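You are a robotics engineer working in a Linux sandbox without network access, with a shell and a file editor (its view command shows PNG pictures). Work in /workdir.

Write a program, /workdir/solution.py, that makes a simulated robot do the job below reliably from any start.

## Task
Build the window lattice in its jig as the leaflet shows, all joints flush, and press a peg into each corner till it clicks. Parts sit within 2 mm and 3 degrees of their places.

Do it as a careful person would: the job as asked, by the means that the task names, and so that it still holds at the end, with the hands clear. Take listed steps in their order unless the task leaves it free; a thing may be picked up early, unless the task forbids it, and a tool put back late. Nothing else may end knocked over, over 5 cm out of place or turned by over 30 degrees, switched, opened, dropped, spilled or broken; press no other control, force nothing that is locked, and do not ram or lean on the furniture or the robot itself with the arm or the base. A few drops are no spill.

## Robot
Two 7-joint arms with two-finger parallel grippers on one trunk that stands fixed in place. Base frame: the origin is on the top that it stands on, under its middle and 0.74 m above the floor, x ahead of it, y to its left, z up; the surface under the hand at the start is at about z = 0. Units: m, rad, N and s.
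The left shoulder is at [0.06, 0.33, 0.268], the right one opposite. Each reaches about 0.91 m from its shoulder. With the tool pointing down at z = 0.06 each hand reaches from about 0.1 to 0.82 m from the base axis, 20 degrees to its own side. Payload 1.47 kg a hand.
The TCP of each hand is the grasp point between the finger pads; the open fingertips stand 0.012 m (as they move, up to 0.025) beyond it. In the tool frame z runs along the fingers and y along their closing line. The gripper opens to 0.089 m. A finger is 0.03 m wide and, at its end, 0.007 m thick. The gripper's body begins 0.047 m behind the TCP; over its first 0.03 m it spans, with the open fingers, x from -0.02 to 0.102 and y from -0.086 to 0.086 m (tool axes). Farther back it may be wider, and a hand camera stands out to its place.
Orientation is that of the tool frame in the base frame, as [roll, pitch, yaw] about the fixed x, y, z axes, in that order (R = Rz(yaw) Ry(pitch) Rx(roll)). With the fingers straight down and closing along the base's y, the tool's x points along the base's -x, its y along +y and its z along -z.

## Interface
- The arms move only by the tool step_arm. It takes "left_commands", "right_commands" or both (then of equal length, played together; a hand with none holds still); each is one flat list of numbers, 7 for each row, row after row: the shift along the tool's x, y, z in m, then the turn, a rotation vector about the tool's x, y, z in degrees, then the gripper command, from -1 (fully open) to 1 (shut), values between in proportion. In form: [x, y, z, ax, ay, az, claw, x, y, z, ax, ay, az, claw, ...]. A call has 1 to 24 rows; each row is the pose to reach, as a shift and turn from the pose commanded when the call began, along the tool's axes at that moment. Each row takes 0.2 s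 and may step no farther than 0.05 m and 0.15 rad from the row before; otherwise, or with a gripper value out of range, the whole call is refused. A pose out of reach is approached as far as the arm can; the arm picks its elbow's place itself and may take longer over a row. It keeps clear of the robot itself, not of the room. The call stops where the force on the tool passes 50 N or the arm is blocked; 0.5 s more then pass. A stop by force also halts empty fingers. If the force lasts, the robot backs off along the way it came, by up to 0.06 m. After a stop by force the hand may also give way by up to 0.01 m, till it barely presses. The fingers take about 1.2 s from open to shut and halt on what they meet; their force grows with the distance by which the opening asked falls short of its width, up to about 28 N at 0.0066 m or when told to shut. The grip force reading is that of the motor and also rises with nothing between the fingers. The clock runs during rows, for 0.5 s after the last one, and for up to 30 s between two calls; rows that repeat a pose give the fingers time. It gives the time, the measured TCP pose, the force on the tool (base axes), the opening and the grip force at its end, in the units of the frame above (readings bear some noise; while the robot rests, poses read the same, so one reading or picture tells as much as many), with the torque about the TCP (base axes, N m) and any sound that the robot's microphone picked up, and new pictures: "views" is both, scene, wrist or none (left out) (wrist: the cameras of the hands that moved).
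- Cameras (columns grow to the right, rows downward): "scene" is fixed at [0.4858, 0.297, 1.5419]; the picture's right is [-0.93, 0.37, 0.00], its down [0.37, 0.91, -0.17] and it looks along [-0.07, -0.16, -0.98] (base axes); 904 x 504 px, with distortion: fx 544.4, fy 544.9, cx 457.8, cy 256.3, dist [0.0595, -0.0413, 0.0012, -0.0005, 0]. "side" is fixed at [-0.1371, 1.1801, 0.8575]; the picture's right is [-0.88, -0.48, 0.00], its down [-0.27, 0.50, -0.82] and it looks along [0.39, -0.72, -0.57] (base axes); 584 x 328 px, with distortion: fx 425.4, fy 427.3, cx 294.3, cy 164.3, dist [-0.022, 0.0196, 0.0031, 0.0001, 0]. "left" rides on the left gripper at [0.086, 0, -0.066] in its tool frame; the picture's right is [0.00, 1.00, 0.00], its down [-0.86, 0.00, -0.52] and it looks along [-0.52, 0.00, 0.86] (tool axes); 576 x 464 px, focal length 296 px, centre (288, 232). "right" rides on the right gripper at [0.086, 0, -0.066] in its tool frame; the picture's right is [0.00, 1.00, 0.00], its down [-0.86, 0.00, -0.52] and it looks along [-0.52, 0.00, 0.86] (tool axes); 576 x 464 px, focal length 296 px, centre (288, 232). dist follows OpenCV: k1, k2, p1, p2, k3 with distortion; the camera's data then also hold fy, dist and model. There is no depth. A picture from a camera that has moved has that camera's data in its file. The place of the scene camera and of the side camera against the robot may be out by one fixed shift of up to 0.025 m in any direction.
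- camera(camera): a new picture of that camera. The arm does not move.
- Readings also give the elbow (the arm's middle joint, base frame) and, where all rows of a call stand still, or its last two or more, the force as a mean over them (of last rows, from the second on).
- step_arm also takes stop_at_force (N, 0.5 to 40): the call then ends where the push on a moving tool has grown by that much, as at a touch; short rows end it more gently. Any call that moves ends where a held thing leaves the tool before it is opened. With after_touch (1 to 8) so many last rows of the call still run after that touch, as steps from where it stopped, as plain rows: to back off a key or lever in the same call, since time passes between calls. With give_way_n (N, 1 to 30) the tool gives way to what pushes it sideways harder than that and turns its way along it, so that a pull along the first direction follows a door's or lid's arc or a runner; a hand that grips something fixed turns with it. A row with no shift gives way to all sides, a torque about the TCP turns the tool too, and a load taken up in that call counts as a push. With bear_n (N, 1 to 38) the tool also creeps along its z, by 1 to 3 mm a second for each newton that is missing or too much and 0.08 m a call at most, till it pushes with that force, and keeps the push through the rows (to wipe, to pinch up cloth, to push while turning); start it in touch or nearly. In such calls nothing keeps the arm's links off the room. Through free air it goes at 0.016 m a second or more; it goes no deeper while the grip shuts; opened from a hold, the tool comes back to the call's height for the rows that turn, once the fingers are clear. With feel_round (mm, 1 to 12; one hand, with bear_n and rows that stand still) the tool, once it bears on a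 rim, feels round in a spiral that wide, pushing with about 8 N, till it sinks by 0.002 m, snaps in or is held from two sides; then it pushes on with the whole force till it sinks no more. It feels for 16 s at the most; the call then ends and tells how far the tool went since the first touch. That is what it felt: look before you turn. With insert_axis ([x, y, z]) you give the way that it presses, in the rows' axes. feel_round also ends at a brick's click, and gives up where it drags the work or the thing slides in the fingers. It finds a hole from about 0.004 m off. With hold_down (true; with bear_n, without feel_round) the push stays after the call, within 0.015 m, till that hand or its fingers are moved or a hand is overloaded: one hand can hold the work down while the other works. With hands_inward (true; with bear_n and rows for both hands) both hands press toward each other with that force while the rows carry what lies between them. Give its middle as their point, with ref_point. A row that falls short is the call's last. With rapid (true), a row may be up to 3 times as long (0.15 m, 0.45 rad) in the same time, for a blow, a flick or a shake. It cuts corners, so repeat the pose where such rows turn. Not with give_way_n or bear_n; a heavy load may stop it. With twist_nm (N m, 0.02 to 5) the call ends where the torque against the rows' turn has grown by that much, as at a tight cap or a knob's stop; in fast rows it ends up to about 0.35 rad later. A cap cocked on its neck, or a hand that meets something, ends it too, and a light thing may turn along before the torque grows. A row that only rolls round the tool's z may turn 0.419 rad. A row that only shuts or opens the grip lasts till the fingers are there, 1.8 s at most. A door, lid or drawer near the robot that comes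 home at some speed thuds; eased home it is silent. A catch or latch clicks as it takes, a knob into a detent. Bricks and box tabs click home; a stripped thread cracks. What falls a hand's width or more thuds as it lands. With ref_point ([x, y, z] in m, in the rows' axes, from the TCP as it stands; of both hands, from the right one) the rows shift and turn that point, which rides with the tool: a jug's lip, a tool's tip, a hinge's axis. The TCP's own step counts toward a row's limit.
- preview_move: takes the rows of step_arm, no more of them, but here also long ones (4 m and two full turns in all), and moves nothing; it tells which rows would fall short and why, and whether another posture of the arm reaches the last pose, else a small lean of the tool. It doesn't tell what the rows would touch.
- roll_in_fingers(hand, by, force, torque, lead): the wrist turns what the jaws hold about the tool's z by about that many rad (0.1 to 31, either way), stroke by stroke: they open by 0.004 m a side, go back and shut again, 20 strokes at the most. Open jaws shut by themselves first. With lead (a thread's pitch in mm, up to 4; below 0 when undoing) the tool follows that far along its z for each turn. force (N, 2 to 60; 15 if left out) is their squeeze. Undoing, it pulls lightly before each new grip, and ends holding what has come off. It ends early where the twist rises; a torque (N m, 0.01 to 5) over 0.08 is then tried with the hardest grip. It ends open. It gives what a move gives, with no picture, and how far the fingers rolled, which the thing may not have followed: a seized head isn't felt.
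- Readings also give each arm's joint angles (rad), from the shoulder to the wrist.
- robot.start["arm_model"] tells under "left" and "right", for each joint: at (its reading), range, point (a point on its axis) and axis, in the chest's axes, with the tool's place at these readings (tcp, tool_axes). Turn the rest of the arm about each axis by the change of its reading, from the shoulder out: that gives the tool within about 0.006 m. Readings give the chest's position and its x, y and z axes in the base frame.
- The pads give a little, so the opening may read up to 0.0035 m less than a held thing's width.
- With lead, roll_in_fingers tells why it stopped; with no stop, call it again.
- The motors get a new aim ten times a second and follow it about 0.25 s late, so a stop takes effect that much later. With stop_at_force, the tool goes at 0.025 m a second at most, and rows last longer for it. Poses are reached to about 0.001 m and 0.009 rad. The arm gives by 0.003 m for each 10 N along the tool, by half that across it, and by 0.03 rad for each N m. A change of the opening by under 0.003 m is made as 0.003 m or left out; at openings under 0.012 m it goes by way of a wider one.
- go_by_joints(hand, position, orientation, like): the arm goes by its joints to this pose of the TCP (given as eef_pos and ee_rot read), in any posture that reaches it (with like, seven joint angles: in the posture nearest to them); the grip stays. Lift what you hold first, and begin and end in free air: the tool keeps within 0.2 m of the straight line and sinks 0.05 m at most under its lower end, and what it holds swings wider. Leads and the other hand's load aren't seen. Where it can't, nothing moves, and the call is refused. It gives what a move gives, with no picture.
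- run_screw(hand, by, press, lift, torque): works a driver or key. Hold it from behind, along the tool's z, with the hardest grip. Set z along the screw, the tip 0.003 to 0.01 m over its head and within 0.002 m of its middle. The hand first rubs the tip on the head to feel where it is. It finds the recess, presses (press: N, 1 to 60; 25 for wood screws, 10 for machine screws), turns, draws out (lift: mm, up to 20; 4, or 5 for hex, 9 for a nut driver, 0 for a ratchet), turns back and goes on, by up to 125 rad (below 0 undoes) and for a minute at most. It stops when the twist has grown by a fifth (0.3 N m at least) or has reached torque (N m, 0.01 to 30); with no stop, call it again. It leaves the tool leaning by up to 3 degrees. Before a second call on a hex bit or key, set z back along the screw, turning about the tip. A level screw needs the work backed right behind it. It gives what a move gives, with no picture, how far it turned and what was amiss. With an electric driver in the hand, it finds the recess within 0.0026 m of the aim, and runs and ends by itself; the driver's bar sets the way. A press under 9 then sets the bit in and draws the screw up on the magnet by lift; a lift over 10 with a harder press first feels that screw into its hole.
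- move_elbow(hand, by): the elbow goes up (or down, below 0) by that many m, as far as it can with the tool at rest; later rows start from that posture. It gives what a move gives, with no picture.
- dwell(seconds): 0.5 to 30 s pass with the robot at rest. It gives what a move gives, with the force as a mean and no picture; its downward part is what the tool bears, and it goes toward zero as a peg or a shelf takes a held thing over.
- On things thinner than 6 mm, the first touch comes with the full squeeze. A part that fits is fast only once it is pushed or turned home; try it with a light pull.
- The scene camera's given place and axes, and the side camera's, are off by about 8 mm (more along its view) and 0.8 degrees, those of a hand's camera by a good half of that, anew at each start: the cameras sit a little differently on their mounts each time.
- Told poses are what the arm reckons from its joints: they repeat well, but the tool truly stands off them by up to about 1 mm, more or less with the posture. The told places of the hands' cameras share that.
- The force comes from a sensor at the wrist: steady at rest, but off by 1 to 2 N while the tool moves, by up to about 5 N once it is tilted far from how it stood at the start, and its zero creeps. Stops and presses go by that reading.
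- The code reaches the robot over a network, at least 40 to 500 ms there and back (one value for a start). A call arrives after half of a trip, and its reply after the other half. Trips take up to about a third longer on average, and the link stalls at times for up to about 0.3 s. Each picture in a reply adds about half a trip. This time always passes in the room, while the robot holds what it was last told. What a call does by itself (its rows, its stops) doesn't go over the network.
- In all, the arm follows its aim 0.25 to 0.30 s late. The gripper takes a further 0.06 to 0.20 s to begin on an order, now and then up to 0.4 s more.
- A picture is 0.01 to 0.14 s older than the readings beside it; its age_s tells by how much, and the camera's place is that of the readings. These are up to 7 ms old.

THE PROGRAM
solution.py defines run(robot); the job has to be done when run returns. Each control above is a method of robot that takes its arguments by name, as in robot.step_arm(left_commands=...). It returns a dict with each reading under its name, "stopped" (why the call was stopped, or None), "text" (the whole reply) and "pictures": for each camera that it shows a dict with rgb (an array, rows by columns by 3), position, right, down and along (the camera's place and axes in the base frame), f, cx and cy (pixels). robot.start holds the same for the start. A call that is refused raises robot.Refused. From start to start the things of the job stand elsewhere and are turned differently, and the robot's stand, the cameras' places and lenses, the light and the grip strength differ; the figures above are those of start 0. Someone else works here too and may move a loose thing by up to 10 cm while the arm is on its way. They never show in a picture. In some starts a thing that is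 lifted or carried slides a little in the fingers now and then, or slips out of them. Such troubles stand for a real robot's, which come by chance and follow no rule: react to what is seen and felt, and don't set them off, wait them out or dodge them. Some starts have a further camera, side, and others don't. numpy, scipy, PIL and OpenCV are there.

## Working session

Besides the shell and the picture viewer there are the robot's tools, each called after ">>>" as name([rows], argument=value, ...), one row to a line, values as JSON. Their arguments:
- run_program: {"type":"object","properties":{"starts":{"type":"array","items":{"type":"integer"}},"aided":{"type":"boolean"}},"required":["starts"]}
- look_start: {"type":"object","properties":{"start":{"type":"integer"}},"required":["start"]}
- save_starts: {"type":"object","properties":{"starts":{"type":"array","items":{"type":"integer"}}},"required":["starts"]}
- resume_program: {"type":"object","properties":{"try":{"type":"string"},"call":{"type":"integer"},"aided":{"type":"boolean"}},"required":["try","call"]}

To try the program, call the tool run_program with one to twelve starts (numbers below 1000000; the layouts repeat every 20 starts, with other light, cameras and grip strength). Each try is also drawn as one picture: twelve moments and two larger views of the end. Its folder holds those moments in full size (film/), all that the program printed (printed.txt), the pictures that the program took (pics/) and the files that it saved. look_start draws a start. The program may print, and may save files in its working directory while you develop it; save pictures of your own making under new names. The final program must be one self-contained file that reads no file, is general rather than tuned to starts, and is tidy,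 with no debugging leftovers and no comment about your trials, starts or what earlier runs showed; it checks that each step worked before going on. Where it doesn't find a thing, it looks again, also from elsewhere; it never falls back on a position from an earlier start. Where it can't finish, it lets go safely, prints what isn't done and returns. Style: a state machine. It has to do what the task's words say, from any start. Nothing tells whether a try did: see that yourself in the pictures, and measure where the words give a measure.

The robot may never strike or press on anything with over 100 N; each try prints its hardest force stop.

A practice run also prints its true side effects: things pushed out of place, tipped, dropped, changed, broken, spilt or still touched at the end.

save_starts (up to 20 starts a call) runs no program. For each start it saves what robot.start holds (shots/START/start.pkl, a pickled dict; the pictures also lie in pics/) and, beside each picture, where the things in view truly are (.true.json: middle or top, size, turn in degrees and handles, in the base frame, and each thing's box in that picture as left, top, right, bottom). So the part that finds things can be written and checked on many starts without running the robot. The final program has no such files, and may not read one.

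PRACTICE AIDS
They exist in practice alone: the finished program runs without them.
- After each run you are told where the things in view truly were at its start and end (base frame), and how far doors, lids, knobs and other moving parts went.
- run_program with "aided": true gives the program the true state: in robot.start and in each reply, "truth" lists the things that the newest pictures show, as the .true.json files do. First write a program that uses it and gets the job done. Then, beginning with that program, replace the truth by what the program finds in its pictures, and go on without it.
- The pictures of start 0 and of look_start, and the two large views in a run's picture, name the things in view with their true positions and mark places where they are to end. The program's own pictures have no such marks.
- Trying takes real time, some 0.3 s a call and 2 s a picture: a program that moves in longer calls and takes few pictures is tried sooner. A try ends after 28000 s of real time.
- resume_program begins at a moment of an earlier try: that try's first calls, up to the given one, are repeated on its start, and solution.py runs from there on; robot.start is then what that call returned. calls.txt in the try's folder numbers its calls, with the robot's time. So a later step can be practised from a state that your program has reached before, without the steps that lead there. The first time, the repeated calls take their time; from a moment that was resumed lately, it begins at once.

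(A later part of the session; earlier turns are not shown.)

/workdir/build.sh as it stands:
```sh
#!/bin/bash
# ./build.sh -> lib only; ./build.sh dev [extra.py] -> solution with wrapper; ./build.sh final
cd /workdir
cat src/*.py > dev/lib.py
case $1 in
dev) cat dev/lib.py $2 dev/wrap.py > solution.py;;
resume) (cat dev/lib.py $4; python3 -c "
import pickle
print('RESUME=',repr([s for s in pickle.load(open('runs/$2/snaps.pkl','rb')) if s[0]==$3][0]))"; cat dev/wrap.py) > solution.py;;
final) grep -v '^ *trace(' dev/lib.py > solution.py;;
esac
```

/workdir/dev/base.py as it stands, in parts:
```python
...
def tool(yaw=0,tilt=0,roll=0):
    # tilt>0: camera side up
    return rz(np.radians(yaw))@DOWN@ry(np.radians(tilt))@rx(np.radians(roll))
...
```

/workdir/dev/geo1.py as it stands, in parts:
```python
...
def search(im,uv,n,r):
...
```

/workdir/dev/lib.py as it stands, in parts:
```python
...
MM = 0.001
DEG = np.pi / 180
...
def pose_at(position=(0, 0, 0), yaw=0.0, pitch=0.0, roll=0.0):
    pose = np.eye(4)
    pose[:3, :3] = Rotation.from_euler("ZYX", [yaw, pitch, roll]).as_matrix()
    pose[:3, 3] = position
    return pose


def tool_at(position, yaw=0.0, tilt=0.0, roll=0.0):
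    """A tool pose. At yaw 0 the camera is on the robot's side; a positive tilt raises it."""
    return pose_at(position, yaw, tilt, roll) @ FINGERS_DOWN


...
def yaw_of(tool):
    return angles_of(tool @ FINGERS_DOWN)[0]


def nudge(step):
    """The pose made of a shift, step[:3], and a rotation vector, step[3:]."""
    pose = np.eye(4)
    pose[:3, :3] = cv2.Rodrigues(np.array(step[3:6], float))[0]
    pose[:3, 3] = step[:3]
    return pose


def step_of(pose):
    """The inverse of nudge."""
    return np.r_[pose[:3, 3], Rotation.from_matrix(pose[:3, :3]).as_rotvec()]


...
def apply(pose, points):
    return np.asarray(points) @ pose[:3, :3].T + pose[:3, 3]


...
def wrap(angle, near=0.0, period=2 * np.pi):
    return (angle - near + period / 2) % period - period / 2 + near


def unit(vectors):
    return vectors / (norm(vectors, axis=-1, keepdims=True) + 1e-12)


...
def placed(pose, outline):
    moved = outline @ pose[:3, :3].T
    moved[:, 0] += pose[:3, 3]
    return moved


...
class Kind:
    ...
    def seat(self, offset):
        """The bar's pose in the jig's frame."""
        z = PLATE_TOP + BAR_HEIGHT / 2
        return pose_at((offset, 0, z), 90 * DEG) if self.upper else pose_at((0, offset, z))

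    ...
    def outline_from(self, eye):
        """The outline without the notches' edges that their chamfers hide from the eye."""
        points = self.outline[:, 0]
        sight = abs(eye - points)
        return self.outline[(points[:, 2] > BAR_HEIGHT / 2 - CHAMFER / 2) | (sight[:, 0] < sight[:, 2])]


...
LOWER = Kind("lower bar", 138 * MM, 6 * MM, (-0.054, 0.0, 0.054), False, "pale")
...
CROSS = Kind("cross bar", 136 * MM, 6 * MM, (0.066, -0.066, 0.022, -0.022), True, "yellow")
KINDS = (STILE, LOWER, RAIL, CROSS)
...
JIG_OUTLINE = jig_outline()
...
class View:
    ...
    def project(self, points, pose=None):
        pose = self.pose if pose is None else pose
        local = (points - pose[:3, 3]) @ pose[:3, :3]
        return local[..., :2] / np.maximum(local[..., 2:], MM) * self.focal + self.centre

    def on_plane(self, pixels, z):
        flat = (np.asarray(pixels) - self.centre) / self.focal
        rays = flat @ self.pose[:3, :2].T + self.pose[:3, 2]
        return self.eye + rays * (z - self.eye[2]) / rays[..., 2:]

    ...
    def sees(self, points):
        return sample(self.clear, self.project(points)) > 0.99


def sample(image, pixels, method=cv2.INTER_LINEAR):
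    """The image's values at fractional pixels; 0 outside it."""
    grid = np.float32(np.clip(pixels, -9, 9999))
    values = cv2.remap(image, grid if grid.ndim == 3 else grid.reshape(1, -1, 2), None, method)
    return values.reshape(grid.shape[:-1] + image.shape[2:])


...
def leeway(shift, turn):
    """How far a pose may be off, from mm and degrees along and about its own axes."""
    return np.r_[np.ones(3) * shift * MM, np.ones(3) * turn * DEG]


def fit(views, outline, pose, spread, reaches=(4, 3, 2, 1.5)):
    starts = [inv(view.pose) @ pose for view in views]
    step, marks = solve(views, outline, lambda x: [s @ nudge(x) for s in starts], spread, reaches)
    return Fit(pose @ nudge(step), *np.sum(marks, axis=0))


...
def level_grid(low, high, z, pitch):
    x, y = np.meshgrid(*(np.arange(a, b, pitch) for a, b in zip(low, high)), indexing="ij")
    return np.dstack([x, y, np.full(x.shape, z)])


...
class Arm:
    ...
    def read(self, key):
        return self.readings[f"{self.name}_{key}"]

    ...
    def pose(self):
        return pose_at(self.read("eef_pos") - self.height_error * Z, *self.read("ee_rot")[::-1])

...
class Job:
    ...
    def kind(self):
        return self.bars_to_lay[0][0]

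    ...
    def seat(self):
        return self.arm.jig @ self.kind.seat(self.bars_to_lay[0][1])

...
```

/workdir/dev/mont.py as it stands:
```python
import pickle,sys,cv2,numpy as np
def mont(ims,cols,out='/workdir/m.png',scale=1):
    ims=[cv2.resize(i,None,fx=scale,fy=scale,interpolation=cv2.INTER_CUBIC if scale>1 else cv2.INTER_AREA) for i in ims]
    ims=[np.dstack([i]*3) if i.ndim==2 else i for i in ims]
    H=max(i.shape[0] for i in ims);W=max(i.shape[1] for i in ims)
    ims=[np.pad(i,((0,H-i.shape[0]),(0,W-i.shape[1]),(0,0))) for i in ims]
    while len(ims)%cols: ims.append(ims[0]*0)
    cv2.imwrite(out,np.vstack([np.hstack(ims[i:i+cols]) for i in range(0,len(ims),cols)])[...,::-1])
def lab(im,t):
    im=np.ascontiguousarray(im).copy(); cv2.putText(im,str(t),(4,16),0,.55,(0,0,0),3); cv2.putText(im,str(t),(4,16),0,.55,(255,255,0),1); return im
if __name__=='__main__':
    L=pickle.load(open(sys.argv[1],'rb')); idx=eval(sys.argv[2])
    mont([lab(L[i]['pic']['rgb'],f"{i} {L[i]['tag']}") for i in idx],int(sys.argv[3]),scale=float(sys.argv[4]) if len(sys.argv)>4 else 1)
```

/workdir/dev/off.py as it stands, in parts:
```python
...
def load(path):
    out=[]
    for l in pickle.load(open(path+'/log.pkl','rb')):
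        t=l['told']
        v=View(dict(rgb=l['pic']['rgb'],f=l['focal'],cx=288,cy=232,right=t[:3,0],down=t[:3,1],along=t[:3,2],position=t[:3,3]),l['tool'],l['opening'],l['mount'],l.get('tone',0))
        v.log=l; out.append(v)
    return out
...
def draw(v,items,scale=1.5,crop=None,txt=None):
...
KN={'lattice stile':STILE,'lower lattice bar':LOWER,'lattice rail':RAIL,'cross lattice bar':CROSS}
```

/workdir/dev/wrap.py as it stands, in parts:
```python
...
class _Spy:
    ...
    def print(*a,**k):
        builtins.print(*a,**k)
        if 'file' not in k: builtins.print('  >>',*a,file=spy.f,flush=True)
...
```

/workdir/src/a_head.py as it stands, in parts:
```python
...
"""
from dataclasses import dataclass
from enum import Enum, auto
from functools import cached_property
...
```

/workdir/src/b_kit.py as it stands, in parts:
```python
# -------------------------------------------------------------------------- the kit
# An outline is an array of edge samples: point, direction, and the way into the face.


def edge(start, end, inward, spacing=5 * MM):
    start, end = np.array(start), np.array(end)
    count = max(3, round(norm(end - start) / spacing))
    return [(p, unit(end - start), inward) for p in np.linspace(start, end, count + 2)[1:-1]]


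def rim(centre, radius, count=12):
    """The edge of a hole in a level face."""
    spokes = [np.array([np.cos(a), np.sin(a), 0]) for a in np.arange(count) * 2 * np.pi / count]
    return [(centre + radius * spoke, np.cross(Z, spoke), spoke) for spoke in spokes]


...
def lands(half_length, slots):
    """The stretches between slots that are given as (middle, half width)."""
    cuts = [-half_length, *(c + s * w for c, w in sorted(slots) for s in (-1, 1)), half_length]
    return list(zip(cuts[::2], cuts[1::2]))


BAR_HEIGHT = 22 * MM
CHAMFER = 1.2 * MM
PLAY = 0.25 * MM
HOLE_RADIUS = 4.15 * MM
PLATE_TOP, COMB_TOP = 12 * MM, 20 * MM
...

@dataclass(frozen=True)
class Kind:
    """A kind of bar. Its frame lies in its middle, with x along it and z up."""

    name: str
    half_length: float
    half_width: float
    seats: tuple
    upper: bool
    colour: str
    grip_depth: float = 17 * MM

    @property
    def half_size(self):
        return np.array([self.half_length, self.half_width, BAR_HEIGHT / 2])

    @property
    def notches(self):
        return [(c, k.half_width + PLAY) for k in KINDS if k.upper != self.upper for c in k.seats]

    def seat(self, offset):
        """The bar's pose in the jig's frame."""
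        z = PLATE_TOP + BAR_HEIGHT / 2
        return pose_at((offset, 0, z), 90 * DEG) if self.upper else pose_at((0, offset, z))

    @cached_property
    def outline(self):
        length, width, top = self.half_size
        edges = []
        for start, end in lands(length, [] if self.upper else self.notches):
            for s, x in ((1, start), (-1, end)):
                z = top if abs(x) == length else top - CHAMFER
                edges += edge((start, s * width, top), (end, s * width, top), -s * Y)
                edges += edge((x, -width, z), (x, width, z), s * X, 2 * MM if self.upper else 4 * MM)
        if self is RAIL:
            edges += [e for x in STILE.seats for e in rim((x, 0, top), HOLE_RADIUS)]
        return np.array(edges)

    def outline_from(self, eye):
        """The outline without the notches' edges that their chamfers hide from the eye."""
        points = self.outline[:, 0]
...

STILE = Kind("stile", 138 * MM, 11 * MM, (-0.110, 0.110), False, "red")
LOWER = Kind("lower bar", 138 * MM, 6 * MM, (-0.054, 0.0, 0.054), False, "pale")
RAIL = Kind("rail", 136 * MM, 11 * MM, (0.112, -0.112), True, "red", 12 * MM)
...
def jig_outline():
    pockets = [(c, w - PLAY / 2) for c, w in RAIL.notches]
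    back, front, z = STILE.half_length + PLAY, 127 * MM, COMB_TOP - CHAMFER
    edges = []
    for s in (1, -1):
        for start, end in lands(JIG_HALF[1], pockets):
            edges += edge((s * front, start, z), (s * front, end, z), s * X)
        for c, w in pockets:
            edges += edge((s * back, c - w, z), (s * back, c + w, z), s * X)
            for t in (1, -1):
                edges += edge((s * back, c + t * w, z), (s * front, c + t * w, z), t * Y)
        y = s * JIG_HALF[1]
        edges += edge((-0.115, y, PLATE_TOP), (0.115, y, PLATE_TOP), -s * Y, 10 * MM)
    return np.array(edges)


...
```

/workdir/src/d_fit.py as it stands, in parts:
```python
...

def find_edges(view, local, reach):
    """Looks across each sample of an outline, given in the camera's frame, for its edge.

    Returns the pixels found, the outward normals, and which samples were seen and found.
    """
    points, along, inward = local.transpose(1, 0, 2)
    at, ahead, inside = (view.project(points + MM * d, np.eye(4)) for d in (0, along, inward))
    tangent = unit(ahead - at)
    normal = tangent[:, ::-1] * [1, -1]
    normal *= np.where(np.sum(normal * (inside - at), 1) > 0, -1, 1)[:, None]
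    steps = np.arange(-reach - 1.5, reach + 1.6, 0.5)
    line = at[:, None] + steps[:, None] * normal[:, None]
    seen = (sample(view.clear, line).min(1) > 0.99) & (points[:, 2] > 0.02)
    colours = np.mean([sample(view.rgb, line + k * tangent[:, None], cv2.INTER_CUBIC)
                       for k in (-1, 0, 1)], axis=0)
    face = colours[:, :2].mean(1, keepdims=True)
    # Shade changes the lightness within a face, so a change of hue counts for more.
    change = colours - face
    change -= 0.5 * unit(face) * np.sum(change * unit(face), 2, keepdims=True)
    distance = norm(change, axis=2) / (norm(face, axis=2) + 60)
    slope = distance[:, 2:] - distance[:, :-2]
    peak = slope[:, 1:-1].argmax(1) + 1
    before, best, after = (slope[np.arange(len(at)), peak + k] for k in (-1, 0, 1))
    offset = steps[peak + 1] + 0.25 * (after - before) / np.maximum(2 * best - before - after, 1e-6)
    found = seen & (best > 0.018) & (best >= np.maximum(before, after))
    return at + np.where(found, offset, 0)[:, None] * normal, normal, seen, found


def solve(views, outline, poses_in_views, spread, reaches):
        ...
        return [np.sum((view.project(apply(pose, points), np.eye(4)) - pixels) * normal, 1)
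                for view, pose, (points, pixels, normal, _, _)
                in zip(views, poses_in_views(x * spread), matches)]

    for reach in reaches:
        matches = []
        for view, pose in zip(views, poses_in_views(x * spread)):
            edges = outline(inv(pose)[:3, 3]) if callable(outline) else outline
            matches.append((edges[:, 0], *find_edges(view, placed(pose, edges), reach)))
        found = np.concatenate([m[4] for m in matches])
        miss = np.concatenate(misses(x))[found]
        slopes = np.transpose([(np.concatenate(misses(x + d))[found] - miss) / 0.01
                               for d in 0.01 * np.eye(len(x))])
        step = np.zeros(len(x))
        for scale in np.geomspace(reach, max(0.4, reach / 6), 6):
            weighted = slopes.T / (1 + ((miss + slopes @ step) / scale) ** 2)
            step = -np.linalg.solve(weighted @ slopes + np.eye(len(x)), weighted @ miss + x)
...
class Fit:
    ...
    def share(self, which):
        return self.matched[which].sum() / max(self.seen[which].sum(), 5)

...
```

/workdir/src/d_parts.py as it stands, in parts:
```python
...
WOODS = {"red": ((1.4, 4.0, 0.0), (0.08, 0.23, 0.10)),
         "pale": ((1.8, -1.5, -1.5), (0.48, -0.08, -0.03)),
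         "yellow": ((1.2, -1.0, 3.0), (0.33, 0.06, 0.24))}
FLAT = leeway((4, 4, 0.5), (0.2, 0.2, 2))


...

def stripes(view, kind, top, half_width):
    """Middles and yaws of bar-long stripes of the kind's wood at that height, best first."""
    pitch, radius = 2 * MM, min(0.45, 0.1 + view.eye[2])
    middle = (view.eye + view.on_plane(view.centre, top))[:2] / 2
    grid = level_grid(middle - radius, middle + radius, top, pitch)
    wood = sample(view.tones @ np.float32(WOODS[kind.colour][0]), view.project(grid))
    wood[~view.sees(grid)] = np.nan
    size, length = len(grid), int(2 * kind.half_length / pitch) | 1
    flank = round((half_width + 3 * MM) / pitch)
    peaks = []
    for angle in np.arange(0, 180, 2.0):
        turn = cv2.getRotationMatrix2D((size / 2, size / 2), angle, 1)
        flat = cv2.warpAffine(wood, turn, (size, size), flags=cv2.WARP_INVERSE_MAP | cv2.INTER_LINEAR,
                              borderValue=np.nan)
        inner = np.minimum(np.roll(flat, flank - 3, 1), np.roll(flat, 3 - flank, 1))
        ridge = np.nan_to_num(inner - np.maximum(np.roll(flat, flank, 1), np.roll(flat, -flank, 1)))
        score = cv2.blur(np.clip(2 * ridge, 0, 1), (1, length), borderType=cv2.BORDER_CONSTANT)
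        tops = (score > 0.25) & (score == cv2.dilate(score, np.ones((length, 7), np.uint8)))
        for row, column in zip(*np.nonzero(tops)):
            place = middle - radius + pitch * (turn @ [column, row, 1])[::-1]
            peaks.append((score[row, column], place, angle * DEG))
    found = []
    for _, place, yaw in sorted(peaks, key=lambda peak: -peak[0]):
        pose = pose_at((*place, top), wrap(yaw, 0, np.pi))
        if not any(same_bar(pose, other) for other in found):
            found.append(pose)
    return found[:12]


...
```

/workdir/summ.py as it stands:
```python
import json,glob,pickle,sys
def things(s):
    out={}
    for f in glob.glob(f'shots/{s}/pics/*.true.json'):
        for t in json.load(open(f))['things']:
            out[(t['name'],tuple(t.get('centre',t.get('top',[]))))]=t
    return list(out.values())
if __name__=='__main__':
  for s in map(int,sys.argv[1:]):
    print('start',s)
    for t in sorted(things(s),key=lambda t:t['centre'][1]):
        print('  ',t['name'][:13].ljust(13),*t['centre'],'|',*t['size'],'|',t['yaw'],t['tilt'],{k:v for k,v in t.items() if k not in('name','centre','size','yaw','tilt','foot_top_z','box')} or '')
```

View /workdir/m.png

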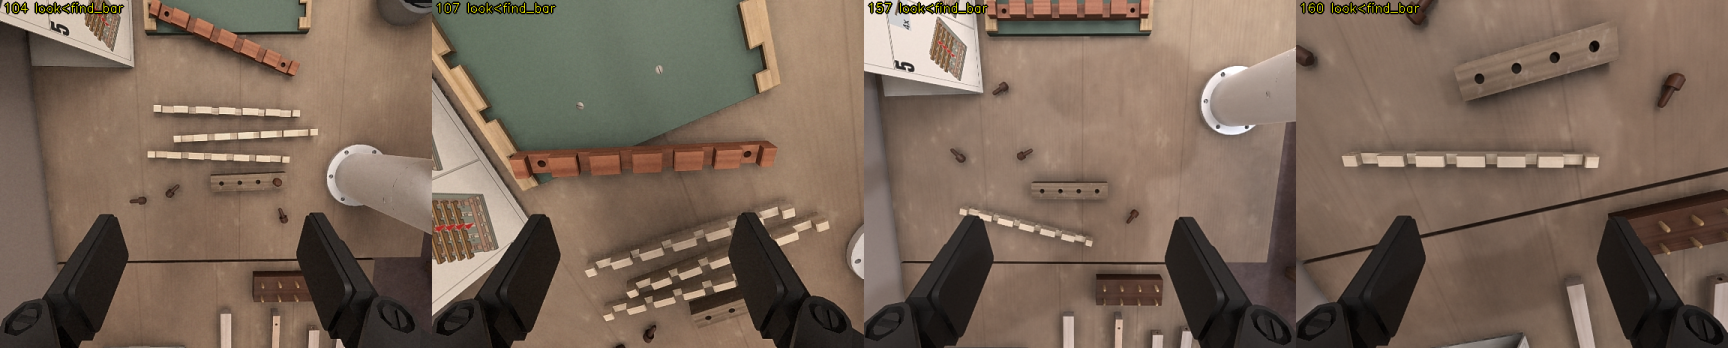

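```bash
cd /workdir; cat > dev/t5.py <<'E'
from off import *
ims=[]
for d,k in(('3',2),('7',0),('6',2),('5',5)):
    V=[v for v in load('runs/010_start'+d) if 'held' in v.log['tag']]
    ims+=[draw(v,[],1)[:,188:388] for v in V[2*k:2*k+2]]
mont(ims,8)
E
python3 dev/t5.py; grep -B12 -A1 'felt' runs/010_start6/trace.txt | grep -A14 '^199' | cut -c1-150
```

```text
(no output)
```

View /workdir/m.png

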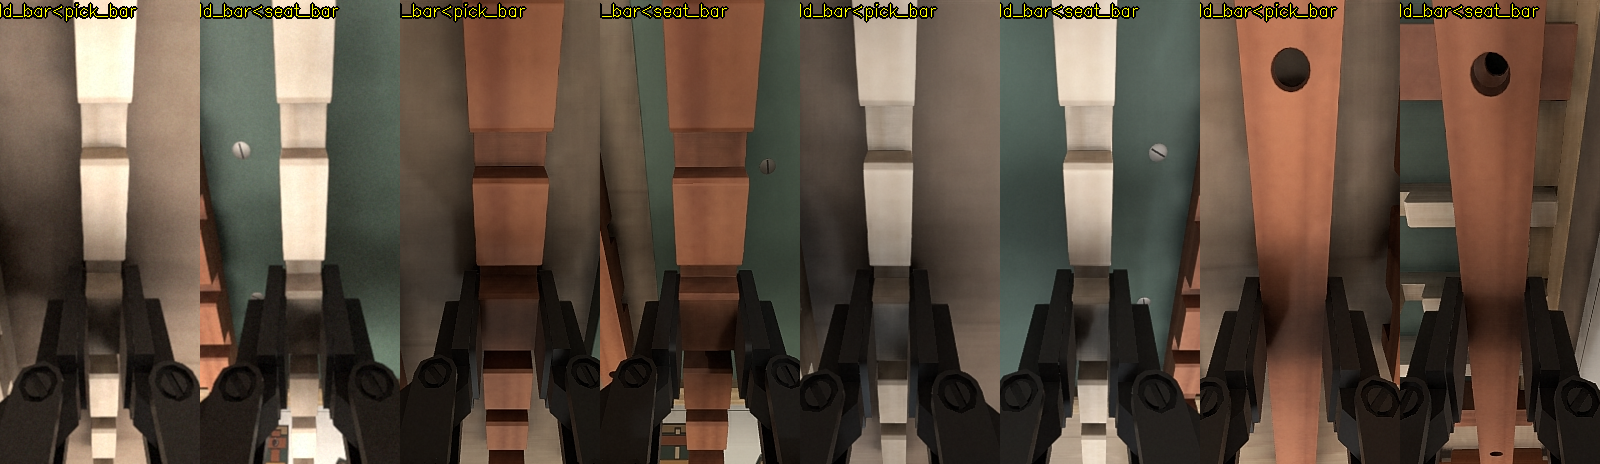

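```bash
cd /workdir; cat >> src/d_parts.py <<'E'
def fit_held_bar(view, kind, expected):
    """The pose of the bar in the fingers, where it may have sunk and pivoted."""
    best = fit([view], kind.outline_from, expected, leeway((1, 1, 0.15), (0.2, 0.1, 0.5)), (5, 3, 2, 2))
    pivot = pose_at(apply(inv(expected), view.tool[:3, 3]) * X)
    needed = best.support + 0.12
    for sunk, pitch in product((0, 3, 6, 9), range(-15, 16, 3)) if needed < 1 else ():
        slid = expected @ pivot @ pose_at(-sunk * MM * Z, pitch=pitch * DEG) @ inv(pivot)
        result = fit([view], kind.outline_from, slid, leeway((2, 1, 1), (0.2, 1, 0.5)), (5, 3, 2, 2))
        if result.support > needed:
            best, needed = result, result.support
    return best


def hidden_by(kind, pose, eye, points):
    """Which points a bar at that pose hides from the eye, or nearly hides."""
    eye, points = apply(inv(pose), eye), apply(inv(pose), points)
    half = kind.half_size + 1.5 * MM
    crossings = (np.array([-half, half])[:, None] - eye) / (points - eye + 1e-9)
    return crossings.min(0).max(1) < np.minimum(crossings.max(0).min(1), 1)


def refit_jig(view, jig, laid, held=()):
    """The jig's pose as this view shows it, from its own edges and those of the bars laid."""
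    bars = [(kind, kind.seat(offset)) for kind, offset in laid]
    eye = apply(inv(jig), view.eye)
    outlines = [placed(pose, kind.outline_from(apply(inv(pose), eye))) for kind, pose in bars] + [JIG_OUTLINE]
    for k, bar in enumerate(bars + [(kind, inv(jig) @ pose) for kind, pose in held]):
        outlines = [edges if k == j < len(bars) else edges[~hidden_by(*bar, eye, edges[:, 0])]
                    for j, edges in enumerate(outlines)]
    return fit([view], np.concatenate(outlines), jig, leeway((1, 1, 0.2), (0.05, 0.05, 0.3)), (4, 3, 2, 1.5))


E
cat > dev/t6.py <<'E'
from off import *
import re
order=[(k,o) for k in KINDS for o in k.seats]
for d in sorted(glob.glob('runs/010*'))[:-1]:
    V=load(d); L=open(d+'/trace.txt').read().split('\n'); n=-1
    for i,l in enumerate(L):
        if 'STATE CHOOSE' in l: n+=1
        if '>> PRESS' in l: break
        if 'look_at_held_bar<pick' in l: h=np.array(re.search(r'\[(.*)\]',L[i-1])[1].split(),float)*1e-3
        if 'look_at_held_bar<seat' in l:
            v=V[int(l.split()[-1])]; k,o=order[n]
            hold=tool_at((-.027*k.upper,0,.011-k.grip_depth+.025))
            old=np.array(re.search(r'\[(.*)\]',L[i+1])[1].split(),float)
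            f=fit_held_bar(v,k,v.tool@inv(hold)@nudge(h))
            j=refit_jig(v,v.log['jig'],order[:n],[(k,f.pose)])
            pr=np.array(re.search(r'\[(.*)\]',next(x for x in L[i:] if 'proud' in x))[1].split(),float)
            print(d[-1],k.name[:3],round(yaw_of(v.tool)/DEG),'held',(step_of(hold@inv(v.tool)@f.pose)*1e3)[[0,1,2,4,5]].round(1),round(f.support,2),'oldx',old[0],'jig',(step_of(inv(v.log['jig']@k.seat(o))@j.pose@k.seat(o))*1e3)[[0,1,2,5]].round(1),round(j.support,2),j.seen.sum(),'stop',pr[[0,1,2,5]].round(1))
E
python3 dev/t6.py | tr -s ' '
```

```text
2 sti 0 held [-0.2 0.1 -0.9 -2.1 1.5] 0.99 oldx -0.09 jig [-0.6 0.3 -0. 0.3] 0.96 45 stop [ 0.2 -0. -6.6 -2. ]
3 sti 0 held [-0.4 -0.2 0.2 0.5 2. ] 0.91 oldx -0.63 jig [1.1 0.3 0.1 3.5] 0.78 40 stop [ 0.3 -0.3 -3.8 2.7]
3 sti 180 held [ 0.1 -0.1 -0.3 -2.7 2.4] 0.95 oldx 0.11 jig [-1.2 -0.1 0.1 2.9] 0.82 40 stop [ 0.3 -0.1 0.1 -0.3]
3 low 0 held [-0.8 -0.3 -0.1 2.3 0.3] 0.8 oldx -0.49 jig [-0.5 -0.3 0.2 -0.5] 0.87 142 stop [ 0.5 -0.8 -8.3 -2. ]
4 sti 0 held [ 0.6 0.1 -1.1 18. 3.2] 0.98 oldx 0.55 jig [-0.2 0.3 0. -1.2] 0.93 46 stop [-0.5 0.4 0.9 2.1]
5 sti 0 held [-0.2 0.1 0.3 -4.3 1.6] 0.9 oldx -0.4 jig [1.3 0.6 0.1 1.2] 0.97 37 stop [-0.4 0.2 0.4 -0.3]
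5 sti 180 held [-0.6 0.2 0.5 2.9 0. ] 0.98 oldx -1.74 jig [-1.6 -0.7 0.2 4.3] 0.83 46 stop [ 0.9 0.3 -5. 0.2]
5 low 0 held [-0.9 -0. -3.4 1.9 3. ] 1.0 oldx -0.54 jig [0.1 0.1 0.3 1.1] 0.92 136 stop [ 0. 0.4 -7.9 -2.6]
5 low -180 held [ 0.1 0.3 -0.4 -1.7 3.1] 0.91 oldx -0.24 jig [ 0.1 0.3 -0.1 -0.6] 0.95 193 stop [0.4 0.1 1.9 2.2]
5 low 180 held [0.2 0.6 0.1 0.1 5.4] 0.94 oldx 0.08 jig [ 1. -0.4 0.4 -0.6] 0.98 248 stop [ 0.2 -0.4 0.5 0. ]
5 rai -90 held [-0. 0.5 -6.4 83. 1.1] 0.99 oldx -0.01 jig [ 0.5 -1.3 0.2 1. ] 0.92 196 stop [ 0. 0.2 -0.4 0.4]
5 rai -90 held [ 0.7 0.1 -0.2 2.4 -0.8] 0.95 oldx 0.78 jig [ 0.1 -0.2 -0.2 0.6] 0.92 220 stop [0.5 0.5 0.1 2.3]
5 cro -90 held [-0. 0.4 0.3 0.2 0.6] 1.0 oldx -0.06 jig [ 0.4 -1.1 0.4 -0.1] 0.96 300 stop [ 0.8 0.3 -0.2 -3.2]
5 cro -90 held [-0.2 -0. 0. -1.7 -0.6] 1.0 oldx -0.25 jig [-0.5 0. -0.3 0.7] 0.96 366 stop [ 0.1 -0. -0.3 -0.1]
5 cro -90 held [ 0.1 -0.1 0.2 4.2 -3.2] 0.97 oldx 0.12 jig [ 0.9 0.4 -0.2 0.1] 0.94 447 stop [ 0.4 -0.2 -0.1 1.4]
6 sti 0 held [0.8 0.1 0.1 2.9 0.2] 0.95 oldx -0.4 jig [2.5 0.3 0.2 3.2] 0.82 45 stop [ 0.6 -0.2 -1.3 -1.7]
6 sti 180 held [1. 0.6 0.3 1.8 4. ] 0.95 oldx -0.15 jig [-2. -0.9 0.2 3.9] 0.83 46 stop [ 0.8 0.2 -6.9 -3.4]
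6 low 180 held [ 0.3 0. -0. 0.2 -0.5] 0.9 oldx 0.26 jig [ 0.5 -0.9 0.3 -1. ] 0.89 141 stop [ 0.2 0.7 -4.2 0.2]
6 low -180 held [-0.6 0.2 -0.1 0.2 1.6] 0.95 oldx -0.73 jig [-0.1 -0.1 0.3 -0.5] 0.97 210 stop [ 0.4 0.4 -0.1 -0.1]
6 low 180 held [ 0.9 0.2 -0.4 -1.4 0.9] 0.93 oldx 0.5 jig [-0.1 -0.9 0.5 -0.5] 0.97 254 stop [-0.6 -0. -3. -1.2]
6 rai -90 held [ 0.1 -0.2 -0.3 -1.3 1.1] 0.96 oldx 0.13 jig [-0.6 0.1 0.1 0.5] 0.96 213 stop [ 0.3 0.3 -19. 1.5]
7 sti 0 held [-0.9 0.7 -0.3 -1.3 -1.6] 0.98 oldx -0.85 jig [-0.6 1.6 -0. -0.4] 1.0 46 stop [ 0.1 -0.6 -8.8 -0.4]
7 sti 180 held [ 0.3 0.8 0. -3.1 -2.1] 0.94 oldx -0.15 jig [-0.1 -0.1 0. 1.2] 0.98 42 stop [ 0.8 -0. 0. 0. ]
7 low 0 held [ 0.2 0.7 0.1 -1.2 -0.5] 0.98 oldx 0.13 jig [ 0.6 0.8 -0.5 -1.7] 0.87 162 stop [-0.3 0.2 -7.4 1.8]
7 low 0 held [ 0. 0.6 -0. 2.9 -0.9] 1.0 oldx -0.06 jig [0.1 1.1 0.5 1.1] 0.98 238 stop [-0.6 -0.6 -8. -3.2]
7 low -180 held [-0.6 0.7 0.1 1.2 -3.8] 0.89 oldx -0.68 jig [ 0.7 0.7 -0.5 -0.5] 0.93 290 stop [ 0.7 -0.3 1.2 -0. ]
7 rai -90 held [ 0.2 0.2 0.4 -0.9 -2.2] 0.94 oldx 0.24 jig [ 0.2 -0.1 -0.1 0.2] 0.97 208 stop [ 0.2 0.5 -0.7 1.4]
7 rai -90 held [ 0.4 -0. 0.2 -1.7 -2. ] 0.94 oldx 0.45 jig [ 0.1 0.1 0.3 -1.4] 0.97 206 stop [ 0.5 -0.1 -0.3 3.1]
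7 cro -90 held [ 0.5 0.3 0.1 0.3 -0.5] 1.0 oldx 0.46 jig [ 0.2 -0.8 0.7 -1.6] 0.97 318 stop [ 0.4 -0. -0.8 1.4]
7 cro -90 held [-0.4 0. -0.4 -1.2 -1.3] 1.0 oldx -0.45 jig [ 0.2 0.3 0.7 -0.7] 0.93 348 stop [ 0.3 0.3 -0.6 0.5]
7 cro -90 held [ 0.2 0.2 0. 0.3 -1. ] 1.0 oldx 0.23 jig [ 0.4 0.2 0.2 -0.6] 0.95 445 stop [ 0.8 -0.2 -0.8 1.6]
7 cro -90 held [ 0.1 0.1 0.4 -1.4 0.4] 1.0 oldx 0.05 jig [ 0.1 -0.1 0.8 -0.3] 0.95 454 stop [ 0.9 0.3 -0.8 2.7]
8 sti 0 held [0.2 0.3 0.4 2. 6.1] 1.0 oldx 0.14 jig [1.8 0.7 0.2 3.4] 0.83 41 stop [ 0. 0.2 -3.5 -0.6]
8 sti 180 held [0.5 0.1 0. 2.5 1.9] 0.88 oldx 0.08 jig [-1.3 -0.6 0.1 2.5] 0.82 38 stop [ 0.4 -0.3 -0.6 -2.2]
8 low 0 held [ 0.1 0.1 0.4 -2. 4.5] 0.89 oldx 0.23 jig [ 0.4 -0.2 0.2 1.1] 0.94 141 stop [-0.1 -0.4 -9.4 -1.4]
8 low -180 held [-0.4 0.1 -3. -2.1 2.2] 0.93 oldx -0.85 jig [ 0.6 -0.2 0.3 -0. ] 0.99 223 stop [ 0.3 0. -4.6 -2.5]
```

```bash
cd /workdir; python3 - <<'E'
p='src/b_kit.py'; s=open(p).read()
a=s.index("@dataclass(frozen=True)\nclass Kind"); b=s.index("STILE = Kind(")
s=s[:a]+'''@dataclass(frozen=True)
class Kind:
    """A kind of bar. Its frame lies in its middle, with x along it and z up.

    A bar that has toppled is the same kind with `turns` quarter turns about x.
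    """

    name: str
    half_length: float
    half_width: float
    seats: tuple
    upper: bool
    colour: str
    grip_depth: float = 17 * MM
    turns: int = 0

    @property
    def half_size(self):
        section = self.half_width, BAR_HEIGHT / 2
        return np.array([self.half_length, *(section[::-1] if self.turns % 2 else section)])

    @property
    def notches(self):
        return [(c, k.half_width + PLAY) for k in KINDS if k.upper != self.upper for c in k.seats]

    def seat(self, offset):
        """The bar's pose in the jig's frame."""
        z = PLATE_TOP + BAR_HEIGHT / 2
        return pose_at((offset, 0, z), 90 * DEG) if self.upper else pose_at((0, offset, z))

    @cached_property
    def outline(self):
        """The edges of the face that is on top."""
        length, width, top = self.half_size
        opens = np.round(apply(pose_at(roll=self.turns * 90 * DEG), -Z if self.upper else Z))
        edges = []
        for s in (1, -1):
            edges += edge((s * length, -width, top), (s * length, width, top), -s * X, 2 * MM)
            for start, end in lands(length, self.notches if opens[2] == 1 or opens[1] == s else []):
                edges += edge((start, s * width, top), (end, s * width, top), -s * Y)
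            for x in (middle + s * half for middle, half in self.notches):
                if opens[2] == 1:
                    edges += edge((x, -width, top - CHAMFER), (x, width, top - CHAMFER), s * X + Z, 4 * MM)
                elif opens[1]:
                    edges += edge((x, 0, top), (x, opens[1] * width, top), s * X)
        if self is RAIL:
            edges += [e for x in STILE.seats for e in rim((x, 0, top), HOLE_RADIUS)]
        return np.array(edges)


'''+s[b:]
s=s.replace("(s * front, end, z), s * X)","(s * front, end, z), s * X + Z)").replace("(s * back, c + w, z), s * X)","(s * back, c + w, z), s * X + Z)").replace("c + t * w, z), t * Y)","c + t * w, z), t * Y + Z)")
s=s.replace("# An outline is an array of edge samples: point, direction, and the way into the face.","# An outline is an array of edge samples: point, direction, and the way into the face.\n# That way rises at the foot of a chamfer.")
open(p,'w').write(s)
p='src/a_head.py'; s=open(p).read()
s=s.replace("import dataclass\n","import dataclass, replace\n")
open(p,'w').write(s)
p='src/d_fit.py'; s=open(p).read()
s=s.replace('''def find_edges(view, local, reach):
    """Looks across each sample of an outline, given in the camera's frame, for its edge.
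''','''def find_edges(view, pose, outline, reach):
    """Looks across each sample of an outline, at that pose in the camera's frame, for its edge.
''').replace("local.transpose(1, 0, 2)","placed(pose, outline).transpose(1, 0, 2)")
s=s.replace('''    seen = (sample(view.clear, line).min(1) > 0.99) & (points[:, 2] > 0.02)
''','''    sight = (inv(pose)[:3, 3] - outline[:, 0]) * outline[:, 2]
    grazed_chamfer = (outline[:, 2, 2] == 1) & (norm(sight[:, :2], axis=1) > sight[:, 2])
    seen = (sample(view.clear, line).min(1) > 0.99) & (points[:, 2] > 0.02) & ~grazed_chamfer
''').replace("find_edges(view, placed(pose, edges), reach)","find_edges(view, pose, edges, reach)")
open(p,'w').write(s)
for p in('src/d_parts.py','src/g_job.py'):
    s=open(p).read().replace("kind.outline_from(apply(inv(pose), eye))","kind.outline").replace("outline_from","outline"); open(p,'w').write(s)
E
cat > dev/t7.py <<'E'
from off import *
import re
order=[(k,o) for k in KINDS for o in k.seats]
ims=[]
for d in sorted(glob.glob('runs/010*')+glob.glob('runs/007*')):
    V=load(d); L=open(d+'/trace.txt').read().split('\n'); n=-1; out=[]
    for i,l in enumerate(L):
        if 'STATE CHOOSE' in l: n+=1
        if '.. fine' in l and n<5:
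            v=V[int(L[i-1].split()[-1])]; k,o=order[n]
            a,b=[np.array(x.split(),float) for x in re.findall(r'\[(.*?)\]',l)]
            f=fit([v],k.outline,pose_at(a*1e-3,*b*DEG),FLAT)
            ac=abs(k.outline[:,1,0])<.9; x=k.outline[:,0,0]
            out.append(np.int32(100*np.array([f.share(~ac),f.share(ac),f.share(x>.1),f.share(x<-.1)])).tolist())
            ims.append((f.share(ac),draw(v,[(apply(f.pose,k.outline[:,0]),f.matched)],4,crop=(f.pose[:3,3],800),txt=d)[720:880]))
    print(d[5:],out)
ims.sort(key=lambda a:a[0]); mont([i for _,i in ims[4:24:4]],1)
E
python3 dev/t7.py | tr -d ','
```

```text
007_start0 [[100 77 86 86] [95 61 65 82] [100 62 55 83] [100 81 88 88] [100 77 94 72]]
007_start1 [[98 85 96 89] [98 80 75 93] [100 89 88 88] [100 97 100 100] [100 87 94 88]]
007_start2 [[100 68 62 86] [86 67 58 72]]
010_start2 [[97 74 68 89] [90 65 68 93]]
010_start3 [[100 81 82 89] [95 76 75 93] [97 71 75 93] [100 95 100 100] [100 85 100 88] [100 87 100 88]]
010_start4 [[98 73 68 86] [79 52 51 68] [34 39 17 58] [97 35 20 72] [31 37 20 51]]
010_start5 [[100 78 79 93] [97 74 68 89] [100 79 66 100] [100 91 100 100] [100 93 100 100]]
010_start6 [[100 76 75 93] [98 74 79 79] [100 87 100 94] [100 89 100 100] [100 87 100 100]]
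010_start7 [[100 73 72 93] [86 80 89 72] [100 75 100 66] [100 79 100 77] [100 79 100 66]]
010_start8 [[100 81 86 96] [97 68 68 79] [100 97 100 100] [100 91 100 100] [87 33 33 0] [86 31 33 0]]
010_start9 [[100 69 55 82]]
```

View /workdir/m.png

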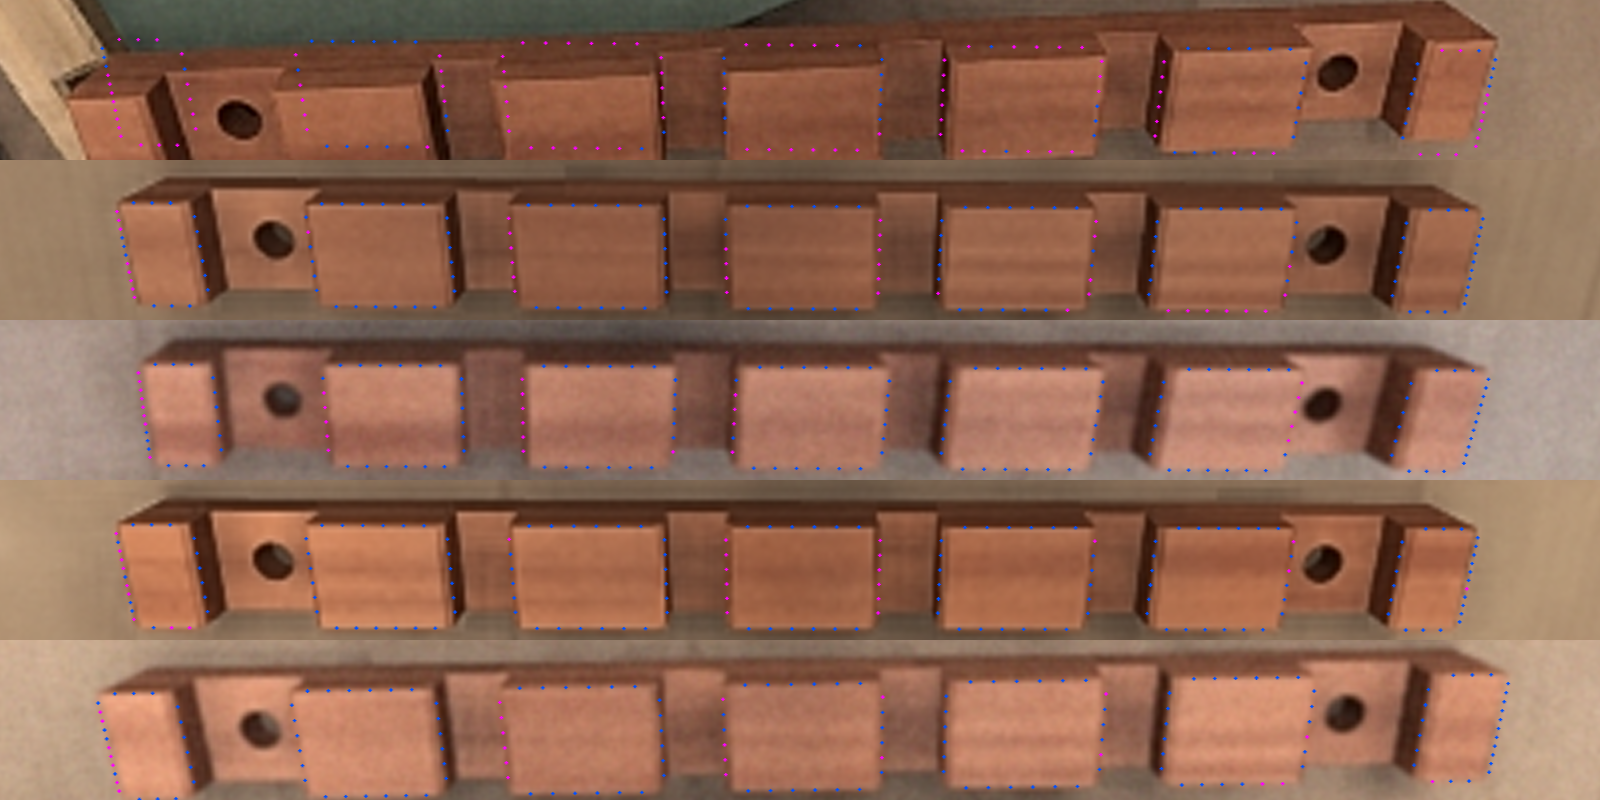

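```bash
cd /workdir; python3 - <<'E'
p='src/d_parts.py'; s=open(p).read()
a=s.index("def stripes("); b=s.index("def fit_held_bar")
s=s[:a]+'''def stripes(view, kind):
    """Level poses of bar-long stripes of the kind's wood, best first."""
    pitch, radius, z = 2 * MM, 0.45, BAR_HEIGHT - 5 * MM
    middle = view.on_plane(view.centre, z)[:2]
    grid = level_grid(middle - radius, middle + radius, z, pitch)
    wood = sample(view.tones @ np.float32(WOODS[kind.colour][0]), view.project(grid))
    wood[~view.sees(grid)] = np.nan
    size, length = len(grid), int(2 * kind.half_length / pitch) | 1
    peaks = []
    for angle in np.arange(0, 180, 1.5):
        turn = cv2.getRotationMatrix2D((size / 2, size / 2), angle, 1)
        flat = cv2.warpAffine(wood, turn, (size, size), flags=cv2.WARP_INVERSE_MAP | cv2.INTER_LINEAR,
                              borderValue=np.nan)
        for flank in (4, 7):
            inner = np.minimum(np.roll(flat, flank - 3, 1), np.roll(flat, 3 - flank, 1))
            ridge = np.nan_to_num(inner - np.maximum(np.roll(flat, flank, 1), np.roll(flat, -flank, 1)))
            score = cv2.blur(np.clip(2 * ridge, 0, 1), (1, length), borderType=cv2.BORDER_CONSTANT)
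            tops = (score > 0.2) & (score == cv2.dilate(score, np.ones((length, 7), np.uint8)))
            for row, column in zip(*np.nonzero(tops)):
                place = middle - radius + pitch * (turn @ [column, row, 1])[::-1]
                peaks.append((score[row, column], place, angle * DEG))
    found = []
    for _, place, yaw in sorted(peaks, key=lambda peak: -peak[0]):
        pose = pose_at((*place, z), wrap(yaw, 0, np.pi))
        if not any(same_bar(pose, other) for other in found) and wood_of(view, pose) == kind.colour:
            found.append(pose)
    return found[:10]


def same_bar(a, b):
    along, across, _ = abs((inv(b) @ a)[:3, 3])
    return along < 0.15 and across < 9 * MM and abs(a[:3, 0] @ b[:3, 0]) > np.cos(12 * DEG)


def wood_of(view, stripe):
    """Which wood shows along a stripe; or "table" or "plate"."""
    points = apply(stripe, np.linspace(-0.13 * X, 0.13 * X, 60))
    tones = {"table": (0, 0, 0), "plate": PLATE_TONE, **{name: wood[1] for name, wood in WOODS.items()}}
    seen = sample(view.tones, view.project(points))[view.sees(points)]
    nearest = norm((seen[:, None] - list(tones.values())) * (0.2, 1, 1), axis=2).argmin(1)
    return list(tones)[np.bincount(nearest, minlength=1).argmax()]


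@dataclass
class Sighting:
    """A bar as it lies, with a mark from 0 to 1 for how well it fits the pictures."""

    kind: Kind
    pose: np.ndarray
    mark: float


def fit_bar(views, kind, pose, reaches=(3, 2, 1.5)):
    result = fit(views, kind.outline, pose, LOOSE, reaches)
    x, across = kind.outline[:, 0, 0], abs(kind.outline[:, 1, 0]) < 0.9
    weakest = min(result.share(part) for part in (across, x > 0.1, x < -0.1))
    return Sighting(kind, result.pose, (result.support + weakest) / 2)


def trace_sides(views, kind, axis, eye, lifts):
    """Fits the two long sides of a bar that lay along that axis as seen from the eye."""
    length, width, top = kind.half_size
    sides = np.array([e for s in (1, -1) for e in edge((-length, s * width, top), (length, s * width, top), -s * Y)])
    rays = apply(axis, [-length * X, length * X]) - eye
    fits = []
    for *heights, aside in product(lifts, lifts, (0, -4 * MM, 4 * MM)):
        ends = eye + rays * (np.c_[heights] + top - eye[2]) / rays[:, 2:]
        x, y, z = unit(ends[1] - ends[0])
        pose = pose_at(ends.mean(0), np.arctan2(y, x), -np.arcsin(z)) @ pose_at(aside * Y)
        fits.append(fit(views, sides, pose, LOOSE if len(lifts) > 1 else FLAT, (5, 3, 2)))
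    return max(fits, key=lambda result: result.support).pose


def slide_home(views, kind, pose):
    """The best fit of a bar that lies somewhere along that pose's x axis."""
    across = kind.outline[abs(kind.outline[:, 1, 0]) < 0.9]

    def edges_found(start):
        return sum(find_edges(view, inv(view.pose) @ start, outline, 1.5)[3].mean()
                   for view in views for outline in (across, kind.outline))

    starts = sorted((pose @ pose_at(slide * MM * X) for slide in range(-60, 61, 2)), key=edges_found)
    return max((fit_bar(views, kind, start) for start in starts[-8:]), key=lambda bar: bar.mark)


def make_out_bar(views, kind, axis, eye):
    """The bar near that axis: upright on the table if that fits, else raised, tilted or toppled."""
    bars = [slide_home(views, kind, trace_sides(views, kind, axis, eye, [0]))]
    if bars[0].mark < 0.7:
        for lies in ((kind, replace(kind, turns=2)), (replace(kind, turns=1), replace(kind, turns=3))):
            pose = trace_sides(views, lies[0], axis, eye, [0, 0.017, 0.034])
            bars += [slide_home(views, lie, pose) for lie in lies]
    return max(bars, key=lambda bar: bar.mark - 0.05 * bool(bar.kind.turns))


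'''+s[b:]
s=s.replace('''FLAT = leeway((4, 4, 0.5), (0.2, 0.2, 2))
''','''PLATE_TONE = (-0.4, -0.45, -0.1)
FLAT = leeway((4, 4, 0.5), (0.2, 0.2, 2))
LOOSE = leeway((4, 4, 4), (1, 1, 2))
''').replace("trace_sides","fit_sides")
open(p,'w').write(s)
E
cat > dev/t3.py <<'E'
from off import *
from summ import things
for d in sorted(glob.glob('runs/010*')+glob.glob('runs/007*')[:2]):
    V=load(d); TT=things(int(d.split('start')[1]))
    for h,kinds in(('left',(STILE,LOWER)),('right',(RAIL,CROSS))):
        S=[v for v in V if v.log['cam']==h and 'find_bar' in v.log['tag']]
        if not S: continue
        v=S[1]
        for k in kinds:
            T=[np.array(t['centre']) for t in TT if KN.get(t['name']) is k]
            t=time.time(); st=stripes(v,k); t1=time.time()-t; B=[make_out_bar([v],k,s,v.eye) for s in st]
            print(d[-1:],k.name[:5],[(round(min(norm(b.pose[:3,3]-c) for c in T)*1e3),int(b.mark*100),b.kind.turns) for b in B],round(t1,1),round(time.time()-t,1))
    v=V[4]; v.table_tone=V[9].table_tone; print('plate',sample(v.tones,v.project(V[9].log['jig'][:3,3])))
E
python3 dev/t3.py | tr -d ','
```

```text
1 stile [(2 83 0) (1 86 0) (109 41 2)] 0.7 1.5
1 lower [(1 95 0) (1 100 0) (317 30 0) (142 47 1) (226 68 2)] 0.8 2.6
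1 rail [(1 100 0) (0 100 0) (620 30 1) (105 28 0) (219 41 0) (385 36 0) (265 14 0) (165 33 0) (120 36 0) (29 58 0)] 0.8 5.6
1 cross [(1 100 0) (1 100 0) (1 100 0) (1 100 0) (99 36 0) (291 18 0)] 0.7 2.1
plate [-0.14 -0.3  -0.03]
2 stile [(4 82 0) (4 79 0) (89 45 2)] 0.7 1.5
2 lower [(1 100 0) (2 97 0) (2 100 0) (196 34 0) (108 33 0) (72 43 0) (151 47 2)] 0.7 3.1
plate [-0.03 -0.28 -0.05]
2 stile [(4 87 0) (3 82 0) (166 41 2) (89 45 2) (44 41 0)] 0.7 2.7
2 lower [(2 98 0) (2 96 0) (2 100 0) (424 40 1) (109 29 2) (150 52 2) (81 49 2)] 0.7 3.1
plate [-0.03 -0.28 -0.05]
3 stile [(2 72 0) (1 73 0) (167 45 2) (63 34 0) (23 48 2) (7 41 0)] 0.7 3.3
3 lower [(1 95 0) (1 98 0) (1 93 0)] 0.7 0.9
plate [-0.03 -0.27 -0.04]
4 stile [(4 81 0) (3 87 0) (124 40 2) (28 46 2) (39 36 3)] 0.7 2.7
4 lower [(3 100 0) (3 94 0) (3 100 0) (444 38 3) (310 66 2) (57 41 0)] 0.7 2.6
plate [-0.06 -0.29 -0.05]
5 stile [(4 84 0) (2 80 0) (86 29 0) (119 37 0) (25 50 2) (195 45 2) (17 46 0) (28 33 2)] 0.7 4.5
5 lower [(2 97 0) (2 96 0) (2 100 0) (431 40 3) (89 40 0) (131 32 0)] 0.7 2.6
5 rail [(1 94 0) (1 94 0) (417 29 0) (107 63 0) (632 29 1) (53 37 0) (53 37 0) (95 38 0) (88 37 0) (59 36 0)] 0.8 5.7
5 cross [(1 100 0) (2 94 0) (2 100 0) (2 100 0)] 0.8 1.1
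plate [-0.12 -0.28 -0.05]
6 stile [(3 90 0) (2 89 0) (10 35 2) (30 53 2) (21 42 0) (81 51 2)] 0.7 3.3
6 lower [(1 98 0) (1 89 0) (1 100 0) (109 41 0) (439 37 1) (208 50 2)] 0.8 2.7
6 rail [(0 100 0) (0 100 0) (397 33 2) (92 59 0) (185 28 3)] 0.7 2.7
6 cross [(2 100 0) (2 100 0) (1 100 0) (1 100 0) (21 25 0) (315 23 0)] 0.8 2.1
plate [-0.12 -0.29 -0.04]
7 stile [(3 89 0) (3 91 0) (206 43 0) (208 53 2) (3 89 0)] 0.8 2.3
7 lower [(3 93 0) (4 100 0) (3 100 0) (109 31 2) (334 38 3) (332 40 3) (276 40 1)] 0.8 3.2
7 rail [(1 96 0) (1 100 0) (71 61 0) (460 21 0) (216 29 0) (148 39 0) (100 45 0) (122 40 0) (6 44 0) (17 55 0)] 0.8 5.7
7 cross [(2 100 0) (2 100 0) (2 100 0) (2 100 0)] 0.8 1.1
plate [-0.08 -0.29 -0.05]
8 stile [(2 91 0) (1 85 0) (80 57 2) (83 53 2) (77 45 1) (71 24 0) (132 25 0)] 0.8 4.1
8 lower [(1 100 0) (0 96 0) (1 90 0) (84 45 2) (186 51 2)] 0.8 2.2
plate [-0.12 -0.29 -0.04]
9 stile [(3 88 0) (2 86 0) (106 42 2) (123 30 2)] 0.8 2.4
9 lower [(2 91 0) (2 98 0) (2 92 0) (434 41 1) (87 30 0) (154 26 0) (112 29 2) (309 18 0) (316 69 2)] 0.8 4.6
plate [-0.01 -0.28 -0.03]
```

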